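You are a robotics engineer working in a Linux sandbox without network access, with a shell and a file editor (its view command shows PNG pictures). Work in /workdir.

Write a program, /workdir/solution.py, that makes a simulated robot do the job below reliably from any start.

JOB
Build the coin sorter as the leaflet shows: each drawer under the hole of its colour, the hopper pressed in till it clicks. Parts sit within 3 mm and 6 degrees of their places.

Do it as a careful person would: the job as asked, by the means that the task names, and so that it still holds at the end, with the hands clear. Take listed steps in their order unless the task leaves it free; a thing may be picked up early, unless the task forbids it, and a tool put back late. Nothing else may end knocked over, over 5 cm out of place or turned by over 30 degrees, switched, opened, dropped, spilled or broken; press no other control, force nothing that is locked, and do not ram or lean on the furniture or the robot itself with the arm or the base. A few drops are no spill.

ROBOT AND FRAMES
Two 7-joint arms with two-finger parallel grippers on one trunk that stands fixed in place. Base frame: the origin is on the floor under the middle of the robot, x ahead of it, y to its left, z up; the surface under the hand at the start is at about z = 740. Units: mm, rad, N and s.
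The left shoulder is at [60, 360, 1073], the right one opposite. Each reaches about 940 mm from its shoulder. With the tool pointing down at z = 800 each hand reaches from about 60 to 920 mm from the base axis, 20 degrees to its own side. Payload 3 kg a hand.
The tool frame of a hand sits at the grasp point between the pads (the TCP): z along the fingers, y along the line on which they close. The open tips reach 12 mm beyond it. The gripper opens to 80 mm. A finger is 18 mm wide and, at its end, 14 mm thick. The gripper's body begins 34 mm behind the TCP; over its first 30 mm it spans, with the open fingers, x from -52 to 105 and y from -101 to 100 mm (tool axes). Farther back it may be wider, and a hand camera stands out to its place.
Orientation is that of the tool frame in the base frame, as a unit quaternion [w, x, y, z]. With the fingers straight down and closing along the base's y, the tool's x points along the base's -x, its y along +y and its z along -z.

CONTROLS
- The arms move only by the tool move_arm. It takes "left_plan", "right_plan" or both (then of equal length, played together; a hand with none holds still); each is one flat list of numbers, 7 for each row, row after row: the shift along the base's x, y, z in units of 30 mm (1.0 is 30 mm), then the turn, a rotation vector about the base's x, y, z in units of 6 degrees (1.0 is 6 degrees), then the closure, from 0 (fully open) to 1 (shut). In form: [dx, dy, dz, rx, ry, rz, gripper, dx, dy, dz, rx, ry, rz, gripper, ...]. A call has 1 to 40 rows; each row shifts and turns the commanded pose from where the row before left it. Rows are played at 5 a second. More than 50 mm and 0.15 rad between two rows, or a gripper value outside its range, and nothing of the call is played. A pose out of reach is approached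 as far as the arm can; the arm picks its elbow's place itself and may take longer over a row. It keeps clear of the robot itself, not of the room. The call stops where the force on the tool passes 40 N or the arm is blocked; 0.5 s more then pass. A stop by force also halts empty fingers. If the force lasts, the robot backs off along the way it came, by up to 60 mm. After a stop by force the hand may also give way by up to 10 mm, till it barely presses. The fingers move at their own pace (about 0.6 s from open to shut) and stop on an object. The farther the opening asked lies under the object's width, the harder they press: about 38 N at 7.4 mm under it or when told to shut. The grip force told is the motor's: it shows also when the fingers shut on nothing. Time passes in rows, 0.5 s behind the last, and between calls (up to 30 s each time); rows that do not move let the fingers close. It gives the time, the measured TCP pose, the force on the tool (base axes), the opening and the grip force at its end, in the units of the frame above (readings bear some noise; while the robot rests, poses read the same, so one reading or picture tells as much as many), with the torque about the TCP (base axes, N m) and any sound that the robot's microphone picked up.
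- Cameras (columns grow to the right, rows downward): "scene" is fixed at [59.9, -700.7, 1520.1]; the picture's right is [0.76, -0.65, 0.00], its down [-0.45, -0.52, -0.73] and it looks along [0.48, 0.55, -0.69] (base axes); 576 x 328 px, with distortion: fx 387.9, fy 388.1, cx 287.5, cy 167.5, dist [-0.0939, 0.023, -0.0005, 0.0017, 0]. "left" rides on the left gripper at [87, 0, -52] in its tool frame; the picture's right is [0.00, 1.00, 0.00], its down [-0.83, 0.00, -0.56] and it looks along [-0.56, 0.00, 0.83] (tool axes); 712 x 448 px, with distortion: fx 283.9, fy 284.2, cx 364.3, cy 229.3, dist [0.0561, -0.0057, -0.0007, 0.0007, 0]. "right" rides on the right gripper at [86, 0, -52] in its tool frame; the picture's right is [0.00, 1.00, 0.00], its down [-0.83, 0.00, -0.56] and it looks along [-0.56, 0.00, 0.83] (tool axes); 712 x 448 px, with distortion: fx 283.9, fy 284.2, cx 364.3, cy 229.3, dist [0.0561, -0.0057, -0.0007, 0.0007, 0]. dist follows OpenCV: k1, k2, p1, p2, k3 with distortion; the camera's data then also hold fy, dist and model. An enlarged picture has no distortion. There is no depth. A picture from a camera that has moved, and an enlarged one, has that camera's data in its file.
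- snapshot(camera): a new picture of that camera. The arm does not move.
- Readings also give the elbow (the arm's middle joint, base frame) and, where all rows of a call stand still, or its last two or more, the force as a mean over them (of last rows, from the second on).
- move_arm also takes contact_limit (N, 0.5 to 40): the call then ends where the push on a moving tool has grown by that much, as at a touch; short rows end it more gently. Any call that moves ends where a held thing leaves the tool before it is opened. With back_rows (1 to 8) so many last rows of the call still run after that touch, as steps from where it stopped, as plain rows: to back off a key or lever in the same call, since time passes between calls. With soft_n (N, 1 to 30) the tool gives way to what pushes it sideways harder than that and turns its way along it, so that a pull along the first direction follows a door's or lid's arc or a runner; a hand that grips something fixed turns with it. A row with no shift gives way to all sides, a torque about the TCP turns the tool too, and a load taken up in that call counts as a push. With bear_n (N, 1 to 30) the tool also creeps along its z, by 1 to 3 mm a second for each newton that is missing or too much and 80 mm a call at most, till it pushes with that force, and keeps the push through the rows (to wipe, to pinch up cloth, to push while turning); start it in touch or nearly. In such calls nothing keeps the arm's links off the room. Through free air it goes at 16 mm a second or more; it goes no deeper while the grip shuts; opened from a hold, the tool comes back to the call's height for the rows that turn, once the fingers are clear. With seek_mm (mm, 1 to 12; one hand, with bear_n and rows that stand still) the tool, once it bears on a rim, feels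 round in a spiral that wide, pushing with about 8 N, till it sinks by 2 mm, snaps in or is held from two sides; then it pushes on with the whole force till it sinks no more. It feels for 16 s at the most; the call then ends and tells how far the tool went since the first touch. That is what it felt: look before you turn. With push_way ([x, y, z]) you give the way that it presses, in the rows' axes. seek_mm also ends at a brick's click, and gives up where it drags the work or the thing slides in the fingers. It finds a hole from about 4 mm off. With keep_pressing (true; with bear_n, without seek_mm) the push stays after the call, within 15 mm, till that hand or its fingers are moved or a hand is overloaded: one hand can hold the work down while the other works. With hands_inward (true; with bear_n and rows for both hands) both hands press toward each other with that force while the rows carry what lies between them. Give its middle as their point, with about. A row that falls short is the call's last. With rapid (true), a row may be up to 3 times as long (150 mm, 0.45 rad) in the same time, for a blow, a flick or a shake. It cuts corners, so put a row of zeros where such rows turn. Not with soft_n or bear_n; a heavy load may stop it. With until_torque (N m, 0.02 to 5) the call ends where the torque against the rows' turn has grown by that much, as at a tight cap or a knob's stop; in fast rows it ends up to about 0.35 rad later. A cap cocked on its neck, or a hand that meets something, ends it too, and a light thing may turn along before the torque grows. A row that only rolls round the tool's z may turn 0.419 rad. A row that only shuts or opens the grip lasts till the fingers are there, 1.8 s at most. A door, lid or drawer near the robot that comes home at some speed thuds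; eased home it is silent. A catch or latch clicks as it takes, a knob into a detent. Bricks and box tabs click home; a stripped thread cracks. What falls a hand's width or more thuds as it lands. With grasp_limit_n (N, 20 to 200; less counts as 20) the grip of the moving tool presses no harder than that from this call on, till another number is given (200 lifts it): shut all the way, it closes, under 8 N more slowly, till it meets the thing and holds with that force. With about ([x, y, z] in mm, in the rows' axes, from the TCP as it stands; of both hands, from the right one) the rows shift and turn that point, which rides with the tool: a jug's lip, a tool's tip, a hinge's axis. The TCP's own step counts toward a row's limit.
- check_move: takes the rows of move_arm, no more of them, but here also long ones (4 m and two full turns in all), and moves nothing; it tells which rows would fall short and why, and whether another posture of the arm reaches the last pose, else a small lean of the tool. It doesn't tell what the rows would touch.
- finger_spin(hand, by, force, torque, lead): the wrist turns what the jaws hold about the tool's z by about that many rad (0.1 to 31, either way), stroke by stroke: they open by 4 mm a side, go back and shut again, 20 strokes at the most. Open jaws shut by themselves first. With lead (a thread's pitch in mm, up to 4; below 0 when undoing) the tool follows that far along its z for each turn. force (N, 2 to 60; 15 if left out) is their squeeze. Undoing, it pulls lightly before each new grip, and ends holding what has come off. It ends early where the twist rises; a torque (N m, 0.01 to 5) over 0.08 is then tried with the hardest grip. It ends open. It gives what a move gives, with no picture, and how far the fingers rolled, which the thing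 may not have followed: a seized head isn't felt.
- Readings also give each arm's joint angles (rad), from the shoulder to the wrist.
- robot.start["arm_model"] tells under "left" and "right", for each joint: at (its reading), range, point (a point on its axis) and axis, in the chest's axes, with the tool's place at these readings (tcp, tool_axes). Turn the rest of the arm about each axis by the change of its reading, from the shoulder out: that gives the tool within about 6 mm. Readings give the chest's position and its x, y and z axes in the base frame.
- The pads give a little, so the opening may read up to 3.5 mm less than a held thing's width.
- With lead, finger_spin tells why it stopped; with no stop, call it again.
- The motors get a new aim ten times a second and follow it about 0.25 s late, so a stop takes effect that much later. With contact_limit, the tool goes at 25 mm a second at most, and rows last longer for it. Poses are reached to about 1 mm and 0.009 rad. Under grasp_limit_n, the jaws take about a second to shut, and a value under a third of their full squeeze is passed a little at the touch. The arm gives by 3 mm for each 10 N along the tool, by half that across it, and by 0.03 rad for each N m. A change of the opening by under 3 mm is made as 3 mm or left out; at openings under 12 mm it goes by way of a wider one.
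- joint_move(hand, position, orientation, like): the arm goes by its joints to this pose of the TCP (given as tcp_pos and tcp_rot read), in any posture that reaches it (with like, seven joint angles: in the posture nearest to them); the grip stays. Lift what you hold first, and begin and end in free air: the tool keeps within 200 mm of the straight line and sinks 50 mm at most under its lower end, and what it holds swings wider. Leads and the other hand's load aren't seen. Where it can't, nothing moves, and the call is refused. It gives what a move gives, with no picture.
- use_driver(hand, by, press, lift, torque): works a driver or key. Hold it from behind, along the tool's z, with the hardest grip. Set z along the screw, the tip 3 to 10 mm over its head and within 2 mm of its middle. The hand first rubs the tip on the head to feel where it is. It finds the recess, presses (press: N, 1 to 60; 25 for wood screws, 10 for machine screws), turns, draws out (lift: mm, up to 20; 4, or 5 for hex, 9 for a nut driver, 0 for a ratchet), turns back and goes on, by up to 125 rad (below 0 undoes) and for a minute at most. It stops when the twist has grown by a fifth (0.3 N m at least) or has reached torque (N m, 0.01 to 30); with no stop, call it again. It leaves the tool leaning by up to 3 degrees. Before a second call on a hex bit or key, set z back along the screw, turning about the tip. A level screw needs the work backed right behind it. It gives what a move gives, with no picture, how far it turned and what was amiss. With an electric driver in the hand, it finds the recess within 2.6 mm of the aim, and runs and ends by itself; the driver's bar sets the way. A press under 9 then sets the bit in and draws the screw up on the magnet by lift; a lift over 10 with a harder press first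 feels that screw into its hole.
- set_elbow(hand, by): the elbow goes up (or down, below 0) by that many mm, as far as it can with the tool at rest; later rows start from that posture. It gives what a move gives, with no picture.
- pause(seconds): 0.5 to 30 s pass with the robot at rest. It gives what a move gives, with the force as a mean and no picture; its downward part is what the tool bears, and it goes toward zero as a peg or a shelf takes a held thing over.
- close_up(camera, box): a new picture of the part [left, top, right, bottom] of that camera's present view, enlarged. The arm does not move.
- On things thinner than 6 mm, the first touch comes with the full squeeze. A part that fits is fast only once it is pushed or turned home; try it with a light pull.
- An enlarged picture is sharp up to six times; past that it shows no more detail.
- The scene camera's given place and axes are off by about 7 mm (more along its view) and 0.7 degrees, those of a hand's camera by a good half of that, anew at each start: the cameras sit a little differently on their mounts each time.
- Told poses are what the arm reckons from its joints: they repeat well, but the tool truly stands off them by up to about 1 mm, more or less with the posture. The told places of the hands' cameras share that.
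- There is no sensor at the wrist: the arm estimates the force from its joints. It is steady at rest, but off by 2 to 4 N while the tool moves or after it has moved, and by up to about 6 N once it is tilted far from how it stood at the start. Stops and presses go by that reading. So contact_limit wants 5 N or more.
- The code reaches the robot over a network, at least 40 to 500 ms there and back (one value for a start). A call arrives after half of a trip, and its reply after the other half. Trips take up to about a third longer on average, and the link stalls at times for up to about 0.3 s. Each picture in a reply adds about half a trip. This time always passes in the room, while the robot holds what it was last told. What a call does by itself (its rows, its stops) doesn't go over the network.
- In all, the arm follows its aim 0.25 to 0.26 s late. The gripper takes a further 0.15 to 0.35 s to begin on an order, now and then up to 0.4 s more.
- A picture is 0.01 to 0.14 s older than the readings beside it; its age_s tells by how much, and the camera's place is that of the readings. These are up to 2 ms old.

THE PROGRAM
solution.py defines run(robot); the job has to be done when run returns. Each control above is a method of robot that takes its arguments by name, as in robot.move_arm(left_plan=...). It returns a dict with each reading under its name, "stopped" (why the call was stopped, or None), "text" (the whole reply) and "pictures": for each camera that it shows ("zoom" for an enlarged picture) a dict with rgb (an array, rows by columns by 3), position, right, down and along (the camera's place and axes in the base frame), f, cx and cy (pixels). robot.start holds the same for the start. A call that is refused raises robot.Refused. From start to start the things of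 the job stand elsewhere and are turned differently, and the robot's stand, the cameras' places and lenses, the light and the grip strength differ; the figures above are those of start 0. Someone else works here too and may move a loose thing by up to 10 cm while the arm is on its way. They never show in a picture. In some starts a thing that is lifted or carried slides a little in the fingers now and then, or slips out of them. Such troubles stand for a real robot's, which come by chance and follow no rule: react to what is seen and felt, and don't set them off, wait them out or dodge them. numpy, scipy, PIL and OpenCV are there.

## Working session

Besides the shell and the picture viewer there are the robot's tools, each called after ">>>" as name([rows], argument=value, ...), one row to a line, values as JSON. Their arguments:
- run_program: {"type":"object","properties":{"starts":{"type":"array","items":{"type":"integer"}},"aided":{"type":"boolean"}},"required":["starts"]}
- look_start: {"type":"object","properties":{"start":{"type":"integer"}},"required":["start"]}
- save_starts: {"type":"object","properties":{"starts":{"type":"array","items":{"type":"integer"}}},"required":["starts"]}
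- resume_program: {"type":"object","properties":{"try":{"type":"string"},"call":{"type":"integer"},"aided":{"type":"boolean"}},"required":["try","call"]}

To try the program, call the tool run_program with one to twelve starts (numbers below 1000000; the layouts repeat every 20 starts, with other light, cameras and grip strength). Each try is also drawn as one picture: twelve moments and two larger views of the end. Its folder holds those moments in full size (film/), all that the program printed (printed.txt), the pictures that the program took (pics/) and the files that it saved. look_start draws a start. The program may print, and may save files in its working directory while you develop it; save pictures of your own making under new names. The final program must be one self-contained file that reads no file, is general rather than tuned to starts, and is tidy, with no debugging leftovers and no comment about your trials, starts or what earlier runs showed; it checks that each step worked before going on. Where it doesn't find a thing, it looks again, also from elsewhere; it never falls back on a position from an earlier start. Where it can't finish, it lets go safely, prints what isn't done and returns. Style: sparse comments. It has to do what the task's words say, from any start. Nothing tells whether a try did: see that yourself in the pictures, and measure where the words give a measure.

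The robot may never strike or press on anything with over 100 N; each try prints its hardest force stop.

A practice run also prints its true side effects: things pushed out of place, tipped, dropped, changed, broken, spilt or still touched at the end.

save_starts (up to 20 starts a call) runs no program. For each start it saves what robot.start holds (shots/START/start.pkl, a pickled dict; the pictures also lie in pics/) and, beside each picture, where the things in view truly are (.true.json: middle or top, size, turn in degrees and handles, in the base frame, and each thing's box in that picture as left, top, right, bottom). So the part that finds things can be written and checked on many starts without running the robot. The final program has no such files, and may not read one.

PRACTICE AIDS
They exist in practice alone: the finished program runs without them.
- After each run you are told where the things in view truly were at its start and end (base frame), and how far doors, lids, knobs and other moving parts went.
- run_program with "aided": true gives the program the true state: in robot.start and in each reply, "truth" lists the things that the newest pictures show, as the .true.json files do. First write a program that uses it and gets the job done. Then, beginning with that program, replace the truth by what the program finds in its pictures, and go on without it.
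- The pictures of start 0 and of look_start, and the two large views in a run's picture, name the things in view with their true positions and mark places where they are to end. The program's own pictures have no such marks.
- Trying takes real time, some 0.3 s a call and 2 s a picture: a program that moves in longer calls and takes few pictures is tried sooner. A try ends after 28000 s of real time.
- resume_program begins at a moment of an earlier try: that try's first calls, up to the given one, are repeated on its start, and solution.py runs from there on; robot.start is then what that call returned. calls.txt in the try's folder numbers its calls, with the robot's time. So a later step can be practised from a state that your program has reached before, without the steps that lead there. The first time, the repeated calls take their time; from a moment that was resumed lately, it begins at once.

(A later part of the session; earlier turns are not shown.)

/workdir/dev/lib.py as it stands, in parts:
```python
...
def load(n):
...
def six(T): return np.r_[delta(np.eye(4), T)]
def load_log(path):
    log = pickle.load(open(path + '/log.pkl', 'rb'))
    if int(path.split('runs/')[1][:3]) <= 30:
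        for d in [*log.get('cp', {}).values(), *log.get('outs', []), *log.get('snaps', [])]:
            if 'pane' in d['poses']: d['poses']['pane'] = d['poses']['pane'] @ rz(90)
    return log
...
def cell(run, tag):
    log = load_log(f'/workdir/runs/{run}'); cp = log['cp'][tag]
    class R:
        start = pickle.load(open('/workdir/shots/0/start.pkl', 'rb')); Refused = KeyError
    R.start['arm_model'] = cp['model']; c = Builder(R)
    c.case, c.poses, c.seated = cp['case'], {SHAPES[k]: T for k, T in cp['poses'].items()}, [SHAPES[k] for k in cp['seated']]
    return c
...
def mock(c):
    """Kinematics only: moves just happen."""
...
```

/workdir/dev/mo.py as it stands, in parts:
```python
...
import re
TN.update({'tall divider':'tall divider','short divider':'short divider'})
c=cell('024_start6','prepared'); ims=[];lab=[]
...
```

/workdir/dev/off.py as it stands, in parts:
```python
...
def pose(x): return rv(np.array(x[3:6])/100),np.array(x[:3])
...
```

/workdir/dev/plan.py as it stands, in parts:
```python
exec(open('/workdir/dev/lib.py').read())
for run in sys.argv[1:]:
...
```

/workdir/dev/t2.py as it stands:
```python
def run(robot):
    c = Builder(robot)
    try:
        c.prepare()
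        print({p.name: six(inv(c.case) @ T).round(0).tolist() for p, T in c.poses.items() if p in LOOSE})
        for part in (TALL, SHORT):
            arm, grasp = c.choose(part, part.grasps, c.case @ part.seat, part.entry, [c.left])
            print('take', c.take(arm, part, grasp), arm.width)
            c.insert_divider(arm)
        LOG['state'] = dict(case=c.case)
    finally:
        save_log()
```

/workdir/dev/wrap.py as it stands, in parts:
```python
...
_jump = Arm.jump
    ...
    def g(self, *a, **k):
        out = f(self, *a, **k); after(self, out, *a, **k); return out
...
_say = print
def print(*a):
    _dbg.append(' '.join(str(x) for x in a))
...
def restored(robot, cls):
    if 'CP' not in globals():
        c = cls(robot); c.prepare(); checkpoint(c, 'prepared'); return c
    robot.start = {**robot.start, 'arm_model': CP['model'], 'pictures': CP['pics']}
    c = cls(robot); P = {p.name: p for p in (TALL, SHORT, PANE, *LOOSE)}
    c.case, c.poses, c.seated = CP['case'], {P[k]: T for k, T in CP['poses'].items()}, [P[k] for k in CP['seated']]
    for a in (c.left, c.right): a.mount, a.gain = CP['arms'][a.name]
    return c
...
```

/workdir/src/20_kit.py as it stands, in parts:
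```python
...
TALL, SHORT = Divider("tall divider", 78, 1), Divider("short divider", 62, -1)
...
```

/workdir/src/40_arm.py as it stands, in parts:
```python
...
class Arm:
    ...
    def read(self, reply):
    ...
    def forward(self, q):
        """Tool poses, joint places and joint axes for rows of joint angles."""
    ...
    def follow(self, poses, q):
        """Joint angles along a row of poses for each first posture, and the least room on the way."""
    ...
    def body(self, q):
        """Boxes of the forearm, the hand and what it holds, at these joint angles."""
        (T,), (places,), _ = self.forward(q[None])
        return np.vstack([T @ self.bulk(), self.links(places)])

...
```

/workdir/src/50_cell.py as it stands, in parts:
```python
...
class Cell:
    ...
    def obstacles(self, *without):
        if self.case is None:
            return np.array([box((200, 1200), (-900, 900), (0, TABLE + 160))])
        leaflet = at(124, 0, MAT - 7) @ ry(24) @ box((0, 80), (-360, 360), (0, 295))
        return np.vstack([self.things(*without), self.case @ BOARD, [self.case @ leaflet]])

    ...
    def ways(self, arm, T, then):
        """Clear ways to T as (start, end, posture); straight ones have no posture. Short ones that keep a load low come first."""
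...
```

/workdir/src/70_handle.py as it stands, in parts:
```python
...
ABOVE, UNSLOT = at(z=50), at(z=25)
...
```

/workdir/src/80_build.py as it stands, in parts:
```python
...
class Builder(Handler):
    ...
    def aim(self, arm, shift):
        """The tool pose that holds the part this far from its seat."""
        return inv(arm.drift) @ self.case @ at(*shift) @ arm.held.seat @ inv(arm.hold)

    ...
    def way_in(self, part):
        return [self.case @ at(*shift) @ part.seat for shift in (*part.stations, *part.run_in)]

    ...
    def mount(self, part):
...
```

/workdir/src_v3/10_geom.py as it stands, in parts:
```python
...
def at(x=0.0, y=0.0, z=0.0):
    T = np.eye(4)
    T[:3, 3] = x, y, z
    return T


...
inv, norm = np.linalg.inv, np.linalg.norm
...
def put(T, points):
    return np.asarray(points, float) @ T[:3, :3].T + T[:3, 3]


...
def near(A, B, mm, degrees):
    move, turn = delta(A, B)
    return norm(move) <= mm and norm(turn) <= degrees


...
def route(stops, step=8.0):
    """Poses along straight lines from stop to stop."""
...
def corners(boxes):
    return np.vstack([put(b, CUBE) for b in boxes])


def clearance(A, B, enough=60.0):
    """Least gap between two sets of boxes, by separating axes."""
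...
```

```bash
cd /workdir; cat dev/wrap.py; ls runs | tail -12; ./evs 037 14
```

```text
# ---- development only
import pickle, time, traceback
np.set_printoptions(suppress=True, linewidth=170, precision=2)
LOG = dict(views=[], fits=[])
def six(T): return np.r_[delta(np.eye(4), T)]
_look, _fit = Arm.look, fit
def _dev_look(self, points=None, frame=None):
    v = _look(self, points, frame); v.number = len(LOG['views'])
    LOG['views'].append(dict(arm=self.name, tool=self.pose, width=self.width, gain=self.gain, mount=self.mount, hands=v.hands, told=v.told, f=v.f, centre=v.centre, time=self.reply['time']))
    return v
Arm.look = _dev_look
def fit(shape, T, views, others=NOTHING, *a, **k):
    out = _fit(shape, T, views, others, *a, **k)
    LOG['fits'].append(dict(name=getattr(shape, 'name', 'case' if shape is CASE else 'marks'), start=T, T=out[0], score=out[1], views=[(v.number, v.pose) for v in views], others=others, a=a, k=k))
    return out
def save_log():
    pickle.dump(LOG, open('log.pkl', 'wb'))
def true_things(arm):
    return {t['name']: t for t in (arm.reply.get('truth') or [])}
_jump = Arm.jump
def _dev_jump(self, T, q):
    try:
        return _jump(self, T, q)
    except self.robot.Refused as e:
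        print('REFUSED', self.name, self.pose[:3, 3], T[:3, 3], self.joints, q, str(e)[:300]); raise
Arm.jump = _dev_jump
def _traced(cls, name, after):
    f = getattr(cls, name)
    def g(self, *a, **k):
        out = f(self, *a, **k); after(self, out, *a, **k); return out
    setattr(cls, name, g)
def _t(arm): return 't%.0f' % arm.reply['time']
_traced(Finder, 'find_hold', lambda s, out, arm, w, d: print(_t(arm), ' gauge', arm.held.name, len(w), 'off', np.r_[delta(arm.held.seat, inv(s.case) @ arm.held_pose())].round(1), 'dr', delta(arm.pose, arm.drift @ arm.pose)[0].round(1), 'hold', six(arm.hold @ arm.grasp.pose).round(1)[[0, 2, 4]], 'sc', round(out, 2), 'v', len(LOG['views']) - 1))
_traced(Builder, 'inspect', lambda s, out, arm, part: print(_t(arm), 'INSPECT', part.name, out, round(LOG['fits'][-1]['score'], 2), np.r_[delta(part.seat, inv(s.case) @ LOG['fits'][-1]['T'])].round(1), 'v', len(LOG['views']) - 1))
_traced(Handler, 'lay_down', lambda s, out, arm, T: print(_t(arm), 'LAID', six(inv(s.case) @ T).round(0)))
_traced(Finder, 'recheck', lambda s, out, arm, part, r: print(_t(arm), ' recheck', part.name, out, round(max(f['score'] for f in LOG['fits'][-3:]), 2), 'v', len(LOG['views']) - 1))
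_traced(Handler, 'grip', lambda s, out, arm, part, p: print(_t(arm), 'grip', part.name, arm.name, out, arm.width, six(p.grasp.pose @ inv(DOWN)).round(0), p.away[:3, 3].round(0), '' if p.out is None else p.out[:3, 3].round(0), 'snug' * bool(p.snug)))
_traced(Finder, 'locate', lambda s, out, part: print('located', part.name, six(inv(s.case) @ s.poses[part]).round(1), round(max(f['score'] for f in LOG['fits'][-3:]), 2), 'v', len(LOG['views']) - 1))
_read = Arm.read
def _dev_read(self, reply):
    snd = {k: v for k, v in reply.items() if 'sound' in k or 'hear' in k}
    if reply['stopped'] or snd:
        print('t%.0f' % reply['time'], '  !', self.name, str(reply['stopped'])[:110], snd or '', np.array(reply[self.name + '_ft_force']), np.array(reply[self.name + '_tcp_pos']))
    return _read(self, reply)
Arm.read = _dev_read
import builtins
_dbg = []
_say = print
def print(*a):
    _dbg.append(' '.join(str(x) for x in a))
def save_log():
    pickle.dump(LOG, open('log.pkl', 'wb'))
    open('dbg.txt', 'w').write('\n'.join(_dbg) + '\n')
for _p in (TALL, SHORT, PANE): _p.stand.name = _p.name + ' stand'

def checkpoint(c, tag):
    c.left.rest()
    st = c.robot.start
    LOG.setdefault('cp', {})[tag] = dict(time=c.left.reply['time'], case=c.case, poses={p.name: T for p, T in c.poses.items()}, seated=[p.name for p in c.seated],
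        arms={a.name: (a.mount, a.gain) for a in (c.left, c.right)}, model=st['arm_model'],
        pics={k: dict(v, rgb=np.zeros((448, 712, 0))) for k, v in st['pictures'].items()})
def restored(robot, cls):
    if 'CP' not in globals():
        c = cls(robot); c.prepare(); checkpoint(c, 'prepared'); return c
    robot.start = {**robot.start, 'arm_model': CP['model'], 'pictures': CP['pics']}
    c = cls(robot); P = {p.name: p for p in (TALL, SHORT, PANE, *LOOSE)}
    c.case, c.poses, c.seated = CP['case'], {P[k]: T for k, T in CP['poses'].items()}, [P[k] for k in CP['seated']]
    for a in (c.left, c.right): a.mount, a.gain = CP['arms'][a.name]
    return c
HOPPER.landmark.name = 'landmark'
_fh = Finder.find_hold
def _dev_fh(self, arm, views, doubt):
    h = arm.hold; out = _fh(self, arm, views, doubt)
    if not near(h @ arm.grasp.pose, arm.hold @ arm.grasp.pose, 2.5, 2): print(_t(arm), 'SLID', arm.held.name, six(arm.hold @ inv(h)).round(1)[[0, 2, 4]], round(out, 2), 'v', len(LOG['views']) - 1)
    return out
Finder.find_hold = _dev_fh
_traced(Handler, 'hand_over', lambda s, out, arm, p: print(_t(arm), 'HANDOVER from', arm.name, out))
def snaps(c, point, tag):
    for a in (c.left, c.right): a.held = None
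    arm = c.arms_for(point)[0]; arm.set_width(80); c.park(c.other(arm))
    for dist, dirs in ((300, FROM_ABOVE), (240, FROM_ASIDE), (240, FROM_ASIDE[2:])):
        with suppress(Trouble):
            v = c.view_from(arm, point, dist, dirs)
            LOG.setdefault('snaps', []).append(dict(tag=tag, view=v.number, case=c.case, poses={p.name: T for p, T in c.poses.items()}, truth=arm.reply.get('truth')))
_traced(Finder, 'make_out', lambda s, out, part, views, spot, seeds: (print('  make_out', part.name, None if out[0] is None else (put(inv(s.case) @ out[0], part.points.mean(0)).round(0), (inv(s.case) @ out[0])[:3, 2].round(2)), round(out[1], 2), 'v', [v.number for v in views]), LOG.setdefault('outs', []).append(dict(name=part.name, T=out[0], views=[v.number for v in views], spot=spot, seeds=list(seeds), case=s.case, poses={p.name: T for p, T in s.poses.items()}, seated=[p.name for p in s.seated]))))
_traced(Handler, 'rake', lambda s, out, part: print('RAKED', part.name))
_mount = Builder.mount
def _dev_mount(self, part):
    try: return _mount(self, part)
    except (Trouble, Slipped) as e:
        print(_t(self.left), 'MISHAP', e, 'v', len(LOG['views']) - 1); raise
Builder.mount = _dev_mount
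INJECT = {}
_rows = Arm.rows
PATH = {}
def _note(self):
    if self.held and 'CELL' in globals(): PATH.setdefault(self.held.name, []).append(put(inv(CELL.case) @ self.pose @ self.hold, corners(self.held.boxes)))
_traced(Arm, 'read', lambda s, out, r: _note(s))
def show_path(name):
    P = [np.r_[p.mean(0)[:2], p[:, 2].min()].round(0).astype(int) for p in PATH.pop(name, [])]; Q = P[:1]
    for p in P:
        if norm(p - Q[-1]) > 12: Q.append(p)
    print('path', name, ' '.join('%d,%d,%d' % tuple(p) for p in Q))
_traced(Builder, 'install', lambda s, out, part: show_path(part.name))
def _dev_rows(self, move, turn, count, **options):
    name = self.held and self.held.name
    if name in INJECT and norm(move) > 8 and self.grip == 1:
        INJECT[name] -= norm(move)
        if INJECT[name] < 0:
            f = 1 + INJECT.pop(name) / norm(move)
            _rows(self, move * f, turn * f, int(count * f) + 1, **options)
            print(_t(self), 'INJECTED drop', name, put(inv(CELL.case) @ self.held_pose(), self.held.points.mean(0)).round(0))
            self.set_width(self.width + 8); self.set_width(0)
    return _rows(self, move, turn, count, **options)
Arm.rows = _dev_rows

_jump2 = Arm.jump
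def _dev_jump2(self, T, q):
    name = self.held and self.held.name
    if name in INJECT:
        qs = np.linspace(self.joints, q, 21); P = self.forward(qs)[0]; d = np.cumsum(norm(np.diff(P[:, :3, 3], axis=0), axis=1))
        if d[-1] > INJECT[name]:
            k = int(np.searchsorted(d, INJECT.pop(name))) + 1
            with suppress(self.robot.Refused): _jump2(self, P[k], qs[k])
            print(_t(self), 'INJECTED drop (swing)', name, put(inv(CELL.case) @ self.held_pose(), self.held.points.mean(0)).round(0))
            self.set_width(self.width + 8); self.set_width(0)
        else: INJECT[name] -= d[-1]
    return _jump2(self, T, q)
Arm.jump = _dev_jump2
PATIENCE = 2
034_start138
035_start140
035_start142
035_start145
035_start146
036_start162
036_start165
036_start167
037_start181
037_start183
037_start189
037_start196
== 037_start181
t103 DROP swing short [-135 185 82]
 mo short [-42,149,43],[-0.02,0,1] 0.51 v17
 mo short [-118,226,8],[-0.99,-0.12,0.12] 0.54 v20
 mo short [-37,164,34],[0.01,1,-0.02] 0.53 v23
 mo short [-116,228,8],[-0.13,0.89,-0.44] 0.9 v26
 mo short [-115,228,6],[-0.13,0.89,-0.43] 0.93 v29
t227 grip short left True 50.2
t253 grip short right True 3.4
t260 HANDOVER from left True
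t332 grip tall left True 3.8
t341 DROP tall [32 166 82]
 mo tall [32,165,36],[-0.01,0,1] 0.93 v48
t386 grip tall left True 3.4
t427 ! left  F [-1.3 0.8 1.2] [739.5 -19.5 817.6]

== 037_start183
t100 DROP swing short [-199 175 82]
 mo short [-192,159,12],[-0.01,-0.89,0.46] 0.88 v17
t142 grip short left True 50.4
t178 grip short right True 3.6
t186 HANDOVER from left True
t211 grip short left True 3.6
t218 HANDOVER from right True
t287 grip tall left True 3.6
t299 ! left stopped left hand: the force on the tool passed its limit at 40 N the readings are from after the 
t299 DROP swing tall [-98 182 80]
 mo tall [-79,137,-10],[0.23,-0.97,0] 0.89 v39
t344 ! left  F [0.1 0.1 -0.5] [619 87.2 764.3]
t346 ! left  F [0.4 0.1 -0.6] [618.1 87.1 764.2]
RAKED tall
t1847 DONE ['tall','ramp']
== 037_start189
t105 DROP swing short [-135 167 78]
 mo short [-129,215,-4],[-0.13,0.97,-0.19] 0.81 v17
t156 grip short left True 50.0
t192 grip short right True 3.7
t200 HANDOVER from left True
t285 grip tall left True 3.6
t296 DROP swing tall [-173 188 78]
 mo tall [-223,223,-11],[-0.99,0.01,-0.16] 0.9 v38
 mo tall [-223,222,-10],[-0.99,0.01,-0.15] 0.91 v41
t358 grip tall left True 50.0
t390 grip tall right True 3.7
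t397 HANDOVER from left True
t494 grip ramp left True 2.1
t507 LAID [-89 264 -10 0 0 -0]
t1724 DONE ['pane']
== 037_start196
t102 DROP swing short [-182 147 93]
 mo short [-159,143,13],[0.78,-0.29,0.55] 0.88 v17
t152 grip short left True 50.0
t183 grip short right True 3.6
t190 HANDOVER from left True
t217 grip short left True 3.6
t224 HANDOVER from right True
t303 grip tall left True 3.6
t312 DROP tall [10 165 124]
 mo tall [10,165,36],[0,0,1] 0.94 v39
t367 grip tall left True 3.6
t457 grip ramp left True 2.2
t474 DROP ramp [-23 0 147]
 mo ramp [-55,16,4],[0.35,0.03,-0.94] 0.88 v58
t862 DONE []
```

```bash
cd /workdir; grep -n -E "t2[89][0-9]|t30[0-9]|REFUSED" runs/037_start183/dbg.txt | cut -c1-260 | head -30; ls runs/037_start183 runs/037_start183/film; grep -n -E "joint_move" runs/037_start183/calls.txt | sed -n 1,60p | cut -c1-260 | tail -45
```

```text
12:REFUSED left [501.4  96.2 962.3] [ 566.35  -49.03 1039.  ] [ 0.57 -0.01 -0.01  2.45 -0.42  0.53 -0.51] [-0.68  1.01  1.42  1.99 -0.09  0.65 -2.89] it found no way there; nothing moved
22:REFUSED left [587.2  -5.7 975.2] [534.07 111.42 937.07] [-0.02  0.72  0.35  1.74  1.31  1.55  0.77] [ 0.58  0.09 -0.01  2.49 -2.26  0.68 -0.47] it found no way there; nothing moved
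28:t286  recheck tall divider True 1.0 v 37
29:t287 grip tall divider left True 3.6 [-19.   0. -17. -95.   0. 153.] [ 0.  0. 50.] [ 0.  0. 25.] 
30:t299   ! left stopped (left hand): the force on the tool passed its limit at 40 N (the readings are from after the stop); th  [ 0.3 -1.4  1. ] [612.8 130.5 864.6]
31:t299 INJECTED drop (swing) tall divider [-98. 182.  80.]
32:t302 MISHAP the tall divider slipped out of the hand v 38
runs/037_start183:
calls.txt
dbg.txt
film
film.png
log.pkl
pics
printed.txt
solution.py

runs/037_start183/film:
00_0s.png
01_50s.png
02_95s.png
03_156s.png
04_247s.png
05_405s.png
06_656s.png
07_833s.png
08_1034s.png
09_1274s.png
10_1571s.png
11_1847s.png
20:20 28.6 s joint_move
33:33 54.9 s joint_move
39:39 66.9 s joint_move
65:65 99.7 s joint_move
100:100 150.1 s joint_move
101:101 152.6 s joint_move
106:106 162.4 s joint_move
123:123 185.8 s joint_move
145:145 222.2 s joint_move
146:146 225.6 s joint_move
148:148 229.7 s joint_move
177:177 266.4 s joint_move
202:202 298.7 s joint_move
219:219 339.8 s joint_move
227:227 361.4 s joint_move
238:238 386.8 s joint_move
245:245 405.1 s joint_move
273:273 470.6 s joint_move
281:281 492.4 s joint_move
299:299 537.3 s joint_move
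309:309 560.5 s joint_move
317:317 582.2 s joint_move
335:335 626.1 s joint_move
370:370 716.9 s joint_move
415:415 833.4 s joint_move
423:423 855.2 s joint_move
498:498 1022.6 s joint_move
506:506 1044.4 s joint_move
517:517 1067.5 s joint_move
525:525 1085.5 s joint_move
571:571 1197.1 s joint_move
579:579 1217.7 s joint_move
692:692 1359.3 s joint_move
742:742 1438.7 s joint_move
765:765 1469.3 s joint_move
834:834 1571.4 s joint_move
872:872 1616.5 s joint_move
941:941 1744.6 s joint_move
1015:1015 1847.2 s joint_move
```

```bash
cd /workdir; cat dev/plan.py dev/psum.py; cat dev/layouts; cat > /tmp/a.py <<'E'
exec(open('/workdir/dev/lib.py').read())
c=mock(cell('037_start183','short divider'))
log=load_log('/workdir/runs/037_start183')
print(six(c.case), {p.name:six(inv(c.case)@T).round(0) for p,T in c.poses.items()})
a=c.left
print(a.limits)
j=a.jump
def jump(T,q):
    if a.held:
        qs=np.linspace(a.joints,q,11); print(a.joints,q)
        for x in qs:
            B=a.body(x); print(put(inv(c.case),a.forward(x[None])[0][0][:3,3]).round(0), a.forward(x[None])[0][0][:3,2].round(2), [int(put(inv(c.case),corners([b]))[:,2].min()) for b in B], round(clearance(B,c.obstacles()),0))
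    return j(T,q)
a.jump=jump
c.mount(TALL); print(c.trail)
E
python3 /tmp/a.py
```

```text
exec(open('/workdir/dev/lib.py').read())
for run in sys.argv[1:]:
    c=mock(cell(run,'prepared')); print(run, c.case[:2,3].round(0))
    for a in (c.left,c.right): c.park(a)
    for part in ORDER:
        part=c.next_drawer() if part in DRAWERS else part; c.trail.clear()
        try: c.mount(part); c.seated.append(part)
        except Trouble as e: print('TROUBLE',e); break
        t=[x for i,x in enumerate(c.trail) if not i or x!=c.trail[i-1]]
        print('  ',part.name,' '.join(t[2:] if t and t[0]=='~' else t))
import re
for l in open('/tmp/p.txt'):
    if not l.startswith('  '): print('\n'+l.strip(), end=': '); continue
    zs=[int(x) for x in re.findall(r',(-?\d+)(?= |$)', l)]
    print(l.split()[0][:3], max(zs or [0]), 'SHORT'*('SHORT' in l), end=' | ')
029_start20 032_start102 029_start23 032_start104 032_start105 031_start66 031_start27 032_start108 031_start69 032_start110 033_start112 027_start53 031_start35 026_start36 033_start117 031_start39[696.35 -48.8  759.     0.     0.     0.1 ] {'tall divider': array([ 46., 165.,  79.,   0.,   0., -90.]), 'pane': array([  66., -262.,   67.,    0.,    0.,   90.]), 'green drawer': array([-220.,   23.,  -12.,    6.,   -8.,  -71.]), 'red drawer': array([-108.,   -0.,  -12.,    1.,    1., -177.]), 'lid': array([ -30., -245.,   -1.,    0.,    0.,   -9.]), 'hopper': array([-173., -252.,  -13.,   -0.,    0.,    2.]), 'ramp': array([-73., 261., -11.,   0.,   0., -26.]), 'yellow drawer': array([-163.,  121.,  -11.,   -0.,    1.,  -86.]), 'short divider': array([ 13., -30.,  62.,   0.,   0.,  -0.])}
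[[-2.86  2.86]
 [-1.73  1.73]
 [-2.86  2.86]
 [ 0.1   3.04]
 [-2.86  2.86]
 [-0.58  3.12]
 [-3.65  2.08]]
[ 0.14  0.46 -0.01  1.98  1.36  1.15  0.77] [ 0.81  0.4  -0.07  2.13 -2.01  0.72 -0.6 ]
[-54. 184. 172.] [ 0.   -0.9  -0.44] [158, 166, 168, 158, 166, 168, 167, 170, 146, 181, 269, 236, 110, 101, 179, 179, 242, 136] 47.0
[-98. 180. 137.] [-0.22 -0.73 -0.65] [120, 131, 135, 122, 134, 139, 131, 140, 126, 165, 234, 215, 66, 60, 132, 144, 239, 125] 56.0
[-128.  191.  111.] [-0.35 -0.48 -0.81] [93, 108, 113, 95, 111, 118, 112, 127, 117, 163, 204, 199, 36, 33, 96, 117, 237, 120] 32.0
[-142.  206.   95.] [-0.37 -0.18 -0.91] [79, 96, 103, 80, 98, 105, 111, 130, 116, 173, 179, 188, 19, 20, 72, 101, 235, 119] 22.0
[-142.  217.   90.] [-0.29  0.12 -0.95] [75, 94, 102, 74, 92, 99, 108, 129, 118, 176, 165, 177, 15, 18, 63, 95, 233, 120] 26.0
[-130.  218.   94.] [-0.1   0.35 -0.93] [80, 99, 107, 76, 93, 99, 95, 116, 119, 164, 164, 177, 21, 24, 66, 99, 231, 121] 27.0
[-114.  205.  104.] [ 0.14  0.49 -0.86] [91, 109, 117, 84, 99, 103, 88, 106, 120, 151, 176, 188, 33, 34, 81, 109, 229, 122] 40.0
[-100.  176.  118.] [ 0.4   0.51 -0.76] [105, 121, 128, 97, 109, 112, 89, 103, 121, 142, 198, 198, 49, 47, 102, 123, 227, 123] 46.0
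[-94. 134. 132.] [ 0.64  0.42 -0.64] [119, 132, 138, 112, 122, 124, 100, 109, 121, 139, 218, 206, 65, 60, 125, 138, 225, 123] 51.0
[-101.   83.  144.] [ 0.81  0.24 -0.53] [130, 140, 145, 126, 134, 136, 120, 125, 122, 145, 237, 213, 79, 71, 145, 151, 223, 122] 38.0
[-122.   30.  151.] [ 0.9   0.   -0.44] [137, 145, 148, 137, 145, 148, 147, 149, 125, 160, 248, 215, 90, 81, 159, 159, 221, 119] 57.0
['46,164,3', '46,164,16', '-53,164,101', '~', '-103,29,81', '-53,29,56', '12,29,56', '12,29,-10']
```

```bash
cd /workdir; cat res; grep -n DROPS runs/037_start183/solution.py | head; sed -n 186,204p runs/037_start183/calls.txt; python3 - <<'E'
import numpy as np, pickle
from PIL import Image
import glob
print(glob.glob('/workdir/runs/037_start183/pics/000*'))
log=pickle.load(open('/workdir/runs/037_start183/log.pkl','rb'))
print({k:v['time'] for k,v in log['cp'].items()})
E
```

```text
#!/usr/bin/env python3
import sys, pickle, base64, subprocess
run, tag, script = sys.argv[1:4]
cp = pickle.load(open(f'/workdir/runs/{run}/log.pkl', 'rb'))['cp'][tag]
calls = [l.split() for l in open(f'/workdir/runs/{run}/calls.txt')]
n = min(calls, key=lambda c: abs(float(c[1]) - cp['time']))
open('/tmp/cp.py', 'w').write(f"import base64\nCP = pickle.loads(base64.b64decode({base64.b64encode(pickle.dumps(cp))!r}))\n")
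subprocess.run(['/workdir/mk', '/tmp/cp.py', script]); print(run, n)
1905:DROPS = {'short divider': (15, 380), 'tall divider': (15, 380), 'ramp': (60, 450), 'pane': (15, 500)}
1909:    PATH.clear(); INJECT.clear(); INJECT.update({name: rng.uniform(*span) for name, span in globals().get('DROPS', {}).items()})
186 277.6 s move_arm
187 278.5 s move_arm
188 279.3 s move_arm
189 281.9 s move_arm
190 282.8 s move_arm
191 283.6 s move_arm
192 284.4 s move_arm
193 285.6 s pause
194 285.7 s close_up
195 287.4 s move_arm
196 288.4 s move_arm
197 289.2 s move_arm
198 292.5 s move_arm
199 293.7 s pause
200 293.8 s close_up
201 295.8 s move_arm
202 298.7 s joint_move
203 300.1 s move_arm
204 301.6 s move_arm
['/workdir/runs/037_start183/pics/000_scene.png', '/workdir/runs/037_start183/pics/000_left.json', '/workdir/runs/037_start183/pics/000_left.png', '/workdir/runs/037_start183/pics/000_scene.json', '/workdir/runs/037_start183/pics/000_right.png', '/workdir/runs/037_start183/pics/000_right.json']
{'prepared': 73.3, 'short divider': 268.9, 'pane': 1844.3}
```

```bash
cd /workdir; cat > /tmp/t.py <<'E'
def run(robot):
    global CELL
    c = CELL = restored(robot, Builder)
    a = c.left; g = TALL.grasps[0]
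    a.grip = 1.0; a.held, a.hold, a.grasp = TALL, inv(g.pose), g; P0 = c.poses.pop(TALL) @ g.pose
    _say('start', a.joints, six(inv(c.case) @ a.pose), 'rem', TOTAL - 25 - norm(a.pose[:3,3] - (UNSLOT @ P0)[:3,3]))
    rem = TOTAL - 25 - norm(a.pose[:3,3] - (UNSLOT @ P0)[:3,3])
    way = c.way_in(TALL); T = c.aim(a, TALL.stations[0])
    for start, end, q in itertools.islice(c.ways(a, T, [W @ inv(a.hold) for W in way[1:]]), 30):
        _say(six(inv(c.case) @ start)[:3], six(inv(c.case) @ end)[:3], q)
        if near(start, a.pose, 3, 3): break
    qs = np.linspace(a.joints, q, 21); P = a.forward(qs)[0]; d = np.cumsum(norm(np.diff(P[:, :3, 3], axis=0), axis=1))
    _say(put(inv(c.case), P[:, :3, 3]).round(0).tolist())
    k = int(np.searchsorted(d, rem)) + 1
    _say('k', k, qs[k], P[k][:3,3])
    _jump(a, P[k], qs[k]); _say(a.reply['text'])
    robot.snapshot(camera='scene')
E
python3 - <<'E' > /tmp/tot.py
import numpy as np
from PIL import Image
rng=np.random.default_rng(int(np.array(Image.open('/workdir/runs/037_start183/pics/000_scene.png').convert('RGB')).sum()))
v=[rng.uniform(*s) for s in ((15, 380),(15, 380))]
print('TOTAL =',v[1])
E
cat /tmp/tot.py /tmp/t.py > /tmp/t2.py; cat /tmp/tot.py; ./res 037_start183 "short divider" /tmp/t2.py
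```

```text
TOTAL = 340.8016482592878
037_start183 ['180', '268.9', 's', 'pause']
```

>>> resume_program(try="037_start183", call=201)

```text
start 183: the program ran to its end; ended at 301 s after 2 calls; force stops 0; side effects: sorter tall is still touched; picture: runs/038_start183/film.png
truly, at the start (base frame, mm): tall divider middle [743.0, 116.0, 792.0], turned -90.0 degrees; short divider middle [658.0, 116.0, 784.0], turned -90.0 degrees; coin ramp middle [622.0, 212.0, 754.0], turned -26.0 degrees; front pane middle [763.0, -311.0, 786.0], turned -90.0 degrees; yellow coin drawer middle [532.0, 81.0, 761.0], turned -176.0 degrees; red coin drawer middle [597.0, -49.0, 761.0], turned 94.0 degrees; green coin drawer middle [471.0, -18.0, 759.0], turned -161.0 degrees; sorter lid middle [668.0, -294.0, 782.0], turned -99.0 degrees; coin hopper middle [524.0, -301.0, 762.0], turned -82.0 degrees; sorter case middle [697.0, -49.0, 806.0], turned -90.0 degrees; sorter kit board middle [638.0, -49.0, 753.0], turned -90.0 degrees
truly, at the end (base frame, mm): tall divider middle [628.0, 69.0, 879.0], turned 45.0 degrees; short divider middle [710.0, -78.0, 783.0], turned -179.0 degrees; coin ramp middle [622.0, 212.0, 754.0], turned -26.0 degrees; front pane middle [763.0, -311.0, 786.0], turned -90.0 degrees; yellow coin drawer middle [532.0, 81.0, 761.0], turned -176.0 degrees; red coin drawer middle [597.0, -49.0, 761.0], turned 94.0 degrees; green coin drawer middle [471.0, -18.0, 759.0], turned -161.0 degrees; sorter lid middle [668.0, -294.0, 782.0], turned -99.0 degrees; coin hopper middle [524.0, -301.0, 762.0], turned -82.0 degrees; sorter case middle [698.0, -49.0, 806.0], turned -90.0 degrees; sorter kit board middle [638.0,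 -49.0, 753.0], turned -90.0 degrees; sorter leaflet middle [951.0, -137.0, 873.0], turned -78.0 degrees
start [-0.06  0.59  0.21  1.79  1.22  1.09  0.88] [ -3.02 184.01 171.6   88.26 -87.97  54.54] rem 217.74993611425782
[ -3.02 184.01 171.6 ] [-122.15   29.74  176.  ] [ 0.81  0.35 -0.08  2.14 -1.97  0.7  -0.66]
[[-4.0, 184.0, 171.0], [-26.0, 178.0, 153.0], [-46.0, 176.0, 138.0], [-63.0, 177.0, 124.0], [-76.0, 181.0, 113.0], [-87.0, 185.0, 105.0], [-93.0, 190.0, 100.0], [-97.0, 194.0, 98.0], [-98.0, 197.0, 98.0], [-97.0, 197.0, 100.0], [-94.0, 195.0, 104.0], [-91.0, 190.0, 110.0], [-87.0, 181.0, 117.0], [-84.0, 170.0, 125.0], [-82.0, 155.0, 134.0], [-82.0, 138.0, 142.0], [-85.0, 118.0, 151.0], [-90.0, 97.0, 159.0], [-98.0, 75.0, 165.0], [-109.0, 52.0, 171.0], [-122.0, 30.0, 176.0]]
k 16 [ 0.63  0.4  -0.02  2.07 -1.33  0.78 -0.35] [611.35  69.18 909.77]
time: 301.2
left_tcp_pos: [611.2, 69.0, 910.3]
left_tcp_rot: [0.012, 0.773, 0.479, 0.415]
left_ft_force: [1.7, 1.4, 1.1]
left_wrist_torque: [-0.02, 0.33, 0.09]
left_grip_width: 3.6
left_grasp_force: 41.3
left_joint angles: [0.625, 0.394, -0.009, 2.07, -1.33, 0.784, -0.354]
left_elbow: [221.0, 244.8, 1333.0]
right_tcp_pos: [655.6, -164.9, 1005.5]
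right_tcp_rot: [-0.125, 0.726, -0.663, -0.133]
right_ft_force: [2.8, 0.3, -1.4]
right_wrist_torque: [-0.04, 0.32, 0.17]
right_grip_width: 19.4
right_grasp_force: 0.0
right_joint angles: [0.222, 0.278, 0.014, 1.904, 0.447, 0.949, -1.686]
right_elbow: [221.0, -321.9, 1354.0]
chest position: [0.0, -0.1, 1072.8]
chest axes: [[1.0, 0.0, -0.0001], [0.0, 1.0, 0.0], [0.0001, 0.0, 1.0]]
```

```bash
cd /workdir; cat > /tmp/t.py <<'E'
def run(robot):
    global CELL
    c = CELL = restored(robot, Builder)
    a = c.left; g = TALL.grasps[0]
    a.grip = 1.0; a.held, a.hold, a.grasp = TALL, inv(g.pose), g; P0 = c.poses.pop(TALL) @ g.pose
    rem = TOTAL - 25 - norm(a.pose[:3,3] - (UNSLOT @ P0)[:3,3])
    real = a.pose, a.joints
    a.pose = at(50, 0, -85) @ a.pose; a.joints = a.follow(route([real[0], a.pose], 20), real[1][None])[0][-1][0]
    way = c.way_in(TALL); T = c.aim(a, TALL.stations[0])
    start, end, q = next(c.ways(a, T, [W @ inv(a.hold) for W in way[1:]]))
    _say(six(inv(c.case) @ start)[:3], six(inv(c.case) @ end)[:3], q)
    a.pose, a.joints = real
    qs = np.linspace(a.joints, q, 21); P = a.forward(qs)[0]; d = np.cumsum(norm(np.diff(P[:, :3, 3], axis=0), axis=1))
    _say(put(inv(c.case), P[:, :3, 3]).round(0).astype(int).tolist())
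    _say([int(clearance(a.body(x), c.obstacles())) for x in qs])
    k = int(np.searchsorted(d, rem)) + 1
    _say('k', k, qs[k], P[k][:3,3])
    _jump(a, P[k], qs[k]); _say(a.reply['text'][:700])
E
cat /tmp/tot.py /tmp/t.py > /tmp/t2.py; ./res 037_start183 "short divider" /tmp/t2.py
```

```text
037_start183 ['180', '268.9', 's', 'pause']
```

>>> resume_program(try="037_start183", call=201)

```text
start 183: the program ran to its end; ended at 301 s after 1 calls; force stops 0; side effects: sorter tall is still touched; picture: runs/039_start183/film.png
truly, at the start (base frame, mm): tall divider middle [743.0, 116.0, 792.0], turned -90.0 degrees; short divider middle [658.0, 116.0, 784.0], turned -90.0 degrees; coin ramp middle [622.0, 212.0, 754.0], turned -26.0 degrees; front pane middle [763.0, -311.0, 786.0], turned -90.0 degrees; yellow coin drawer middle [532.0, 81.0, 761.0], turned -176.0 degrees; red coin drawer middle [597.0, -49.0, 761.0], turned 94.0 degrees; green coin drawer middle [471.0, -18.0, 759.0], turned -161.0 degrees; sorter lid middle [668.0, -294.0, 782.0], turned -99.0 degrees; coin hopper middle [524.0, -301.0, 762.0], turned -82.0 degrees; sorter case middle [697.0, -49.0, 806.0], turned -90.0 degrees; sorter kit board middle [638.0, -49.0, 753.0], turned -90.0 degrees
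truly, at the end (base frame, mm): tall divider middle [628.0, 70.0, 879.0], turned 45.0 degrees; short divider middle [710.0, -78.0, 783.0], turned -179.0 degrees; coin ramp middle [622.0, 212.0, 754.0], turned -26.0 degrees; front pane middle [763.0, -311.0, 786.0], turned -90.0 degrees; yellow coin drawer middle [532.0, 81.0, 761.0], turned -176.0 degrees; red coin drawer middle [597.0, -49.0, 761.0], turned 94.0 degrees; green coin drawer middle [471.0, -18.0, 759.0], turned -161.0 degrees; sorter lid middle [668.0, -294.0, 782.0], turned -99.0 degrees; coin hopper middle [524.0, -301.0, 762.0], turned -82.0 degrees; sorter case middle [698.0, -49.0, 806.0], turned -90.0 degrees; sorter kit board middle [638.0, -49.0, 753.0], turned -90.0 degrees; sorter leaflet middle [951.0, -137.0, 873.0], turned -78.0 degrees
[ -3.02 184.01 171.6 ] [-122.15   29.74  176.  ] [ 0.81  0.35 -0.08  2.14 -1.97  0.7  -0.66]
[[-4, 184, 171], [-26, 178, 153], [-46, 176, 138], [-63, 177, 124], [-76, 181, 113], [-87, 185, 105], [-93, 190, 100], [-97, 194, 98], [-98, 197, 98], [-97, 197, 100], [-94, 195, 104], [-91, 190, 110], [-87, 181, 117], [-84, 170, 125], [-82, 155, 134], [-82, 138, 142], [-85, 118, 151], [-90, 97, 159], [-98, 75, 165], [-109, 52, 171], [-122, 30, 176]]
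[47, 46, 53, 40, 32, 29, 27, 26, 25, 27, 30, 35, 40, 42, 40, 38, 31, 28, 35, 50, 60]
k 16 [ 0.63  0.4  -0.02  2.07 -1.33  0.78 -0.35] [611.35  69.18 909.77]
time: 301.2
left_tcp_pos: [611.3, 69.4, 909.9]
left_tcp_rot: [0.013, 0.774, 0.477, 0.415]
left_ft_force: [1.0, 1.5, 1.2]
left_wrist_torque: [-0.07, 0.27, 0.06]
left_grip_width: 3.6
left_grasp_force: 41.3
left_joint angles: [0.621, 0.396, -0.007, 2.07, -1.335, 0.782, -0.354]
left_elbow: [221.0, 244.8, 1333.0]
right_tcp_pos: [655.7, -164.9, 1005.7]
right_tcp_rot: [-0.125, 0.726, -0.663, -0.133]
right_ft_force: [2.3, 2.2, -2.4]
right_wrist_torque: [-0.28, 0.26, 0.06]
right_grip_width: 19.4
right_grasp_force: 0.0
right_joint angles: [0.222, 0.278, 0.014, 1.904, 0.447, 0.949, -1.686]
right_elbow: [221.0, -321.9, 1353.9]
chest position: [-0.1, -0.1, 1072.8]
chest axes: [[1.0, 0.0, 0.0], [0.0, 1.0,
```

```bash
cd /workdir; cat > solution.py <<'E'
def run(robot):
    print(robot.start['text'][:1500])
    robot.snapshot(camera='scene'); robot.snapshot(camera='left'); robot.snapshot(camera='right')
E
```

```text
(no output)
```

>>> resume_program(try="037_start183", call=202)

```text
start 183: the program ran to its end; ended at 302 s after 3 calls; force stops 0; side effects: sorter tall is still touched; picture: runs/040_start183/film.png
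truly, at the start (base frame, mm): tall divider middle [743.0, 116.0, 792.0], turned -90.0 degrees; short divider middle [658.0, 116.0, 784.0], turned -90.0 degrees; coin ramp middle [622.0, 212.0, 754.0], turned -26.0 degrees; front pane middle [763.0, -311.0, 786.0], turned -90.0 degrees; yellow coin drawer middle [532.0, 81.0, 761.0], turned -176.0 degrees; red coin drawer middle [597.0, -49.0, 761.0], turned 94.0 degrees; green coin drawer middle [471.0, -18.0, 759.0], turned -161.0 degrees; sorter lid middle [668.0, -294.0, 782.0], turned -99.0 degrees; coin hopper middle [524.0, -301.0, 762.0], turned -82.0 degrees; sorter case middle [697.0, -49.0, 806.0], turned -90.0 degrees; sorter kit board middle [638.0, -49.0, 753.0], turned -90.0 degrees
truly, at the end (base frame, mm): tall divider middle [628.0, 68.0, 879.0], turned 45.0 degrees; short divider middle [710.0, -78.0, 783.0], turned -179.0 degrees; coin ramp middle [622.0, 212.0, 754.0], turned -26.0 degrees; front pane middle [763.0, -311.0, 786.0], turned -90.0 degrees; yellow coin drawer middle [532.0, 81.0, 761.0], turned -176.0 degrees; red coin drawer middle [597.0, -49.0, 761.0], turned 94.0 degrees; green coin drawer middle [471.0, -18.0, 759.0], turned -161.0 degrees; sorter lid middle [668.0, -294.0, 782.0], turned -99.0 degrees; coin hopper middle [524.0, -301.0, 762.0], turned -82.0 degrees; sorter case middle [698.0, -49.0, 806.0], turned -90.0 degrees; sorter kit board middle [638.0, -49.0, 753.0], turned -90.0 degrees; sorter leaflet middle [951.0, -137.0, 873.0], turned -78.0 degrees
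time: 300.9
left_tcp_pos: [611.7, 68.3, 909.9]
left_tcp_rot: [0.015, 0.776, 0.476, 0.414]
left_ft_force: [1.5, 2.9, 1.9]
left_wrist_torque: [-0.23, 0.37, -0.17]
left_grip_width: 3.6
left_grasp_force: 40.6
left_joint angles: [0.628, 0.394, -0.014, 2.07, -1.335, 0.771, -0.356]
left_elbow: [221.0, 245.2, 1333.0]
right_tcp_pos: [655.6, -165.0, 1005.5]
right_tcp_rot: [-0.125, 0.726, -0.663, -0.133]
right_ft_force: [1.7, 2.3, -2.2]
right_wrist_torque: [-0.32, 0.12, 0.01]
right_grip_width: 19.4
right_grasp_force: 0.1
right_joint angles: [0.222, 0.278, 0.014, 1.904, 0.447, 0.949, -1.686]
right_elbow: [221.0, -322.0, 1353.9]
chest position: [-0.1, -0.1, 1072.8]
chest axes: [[1.0, 0.0, 0.0], [0.0, 1.0, 0.0], [0.0, 0.0, 1.0]]
```

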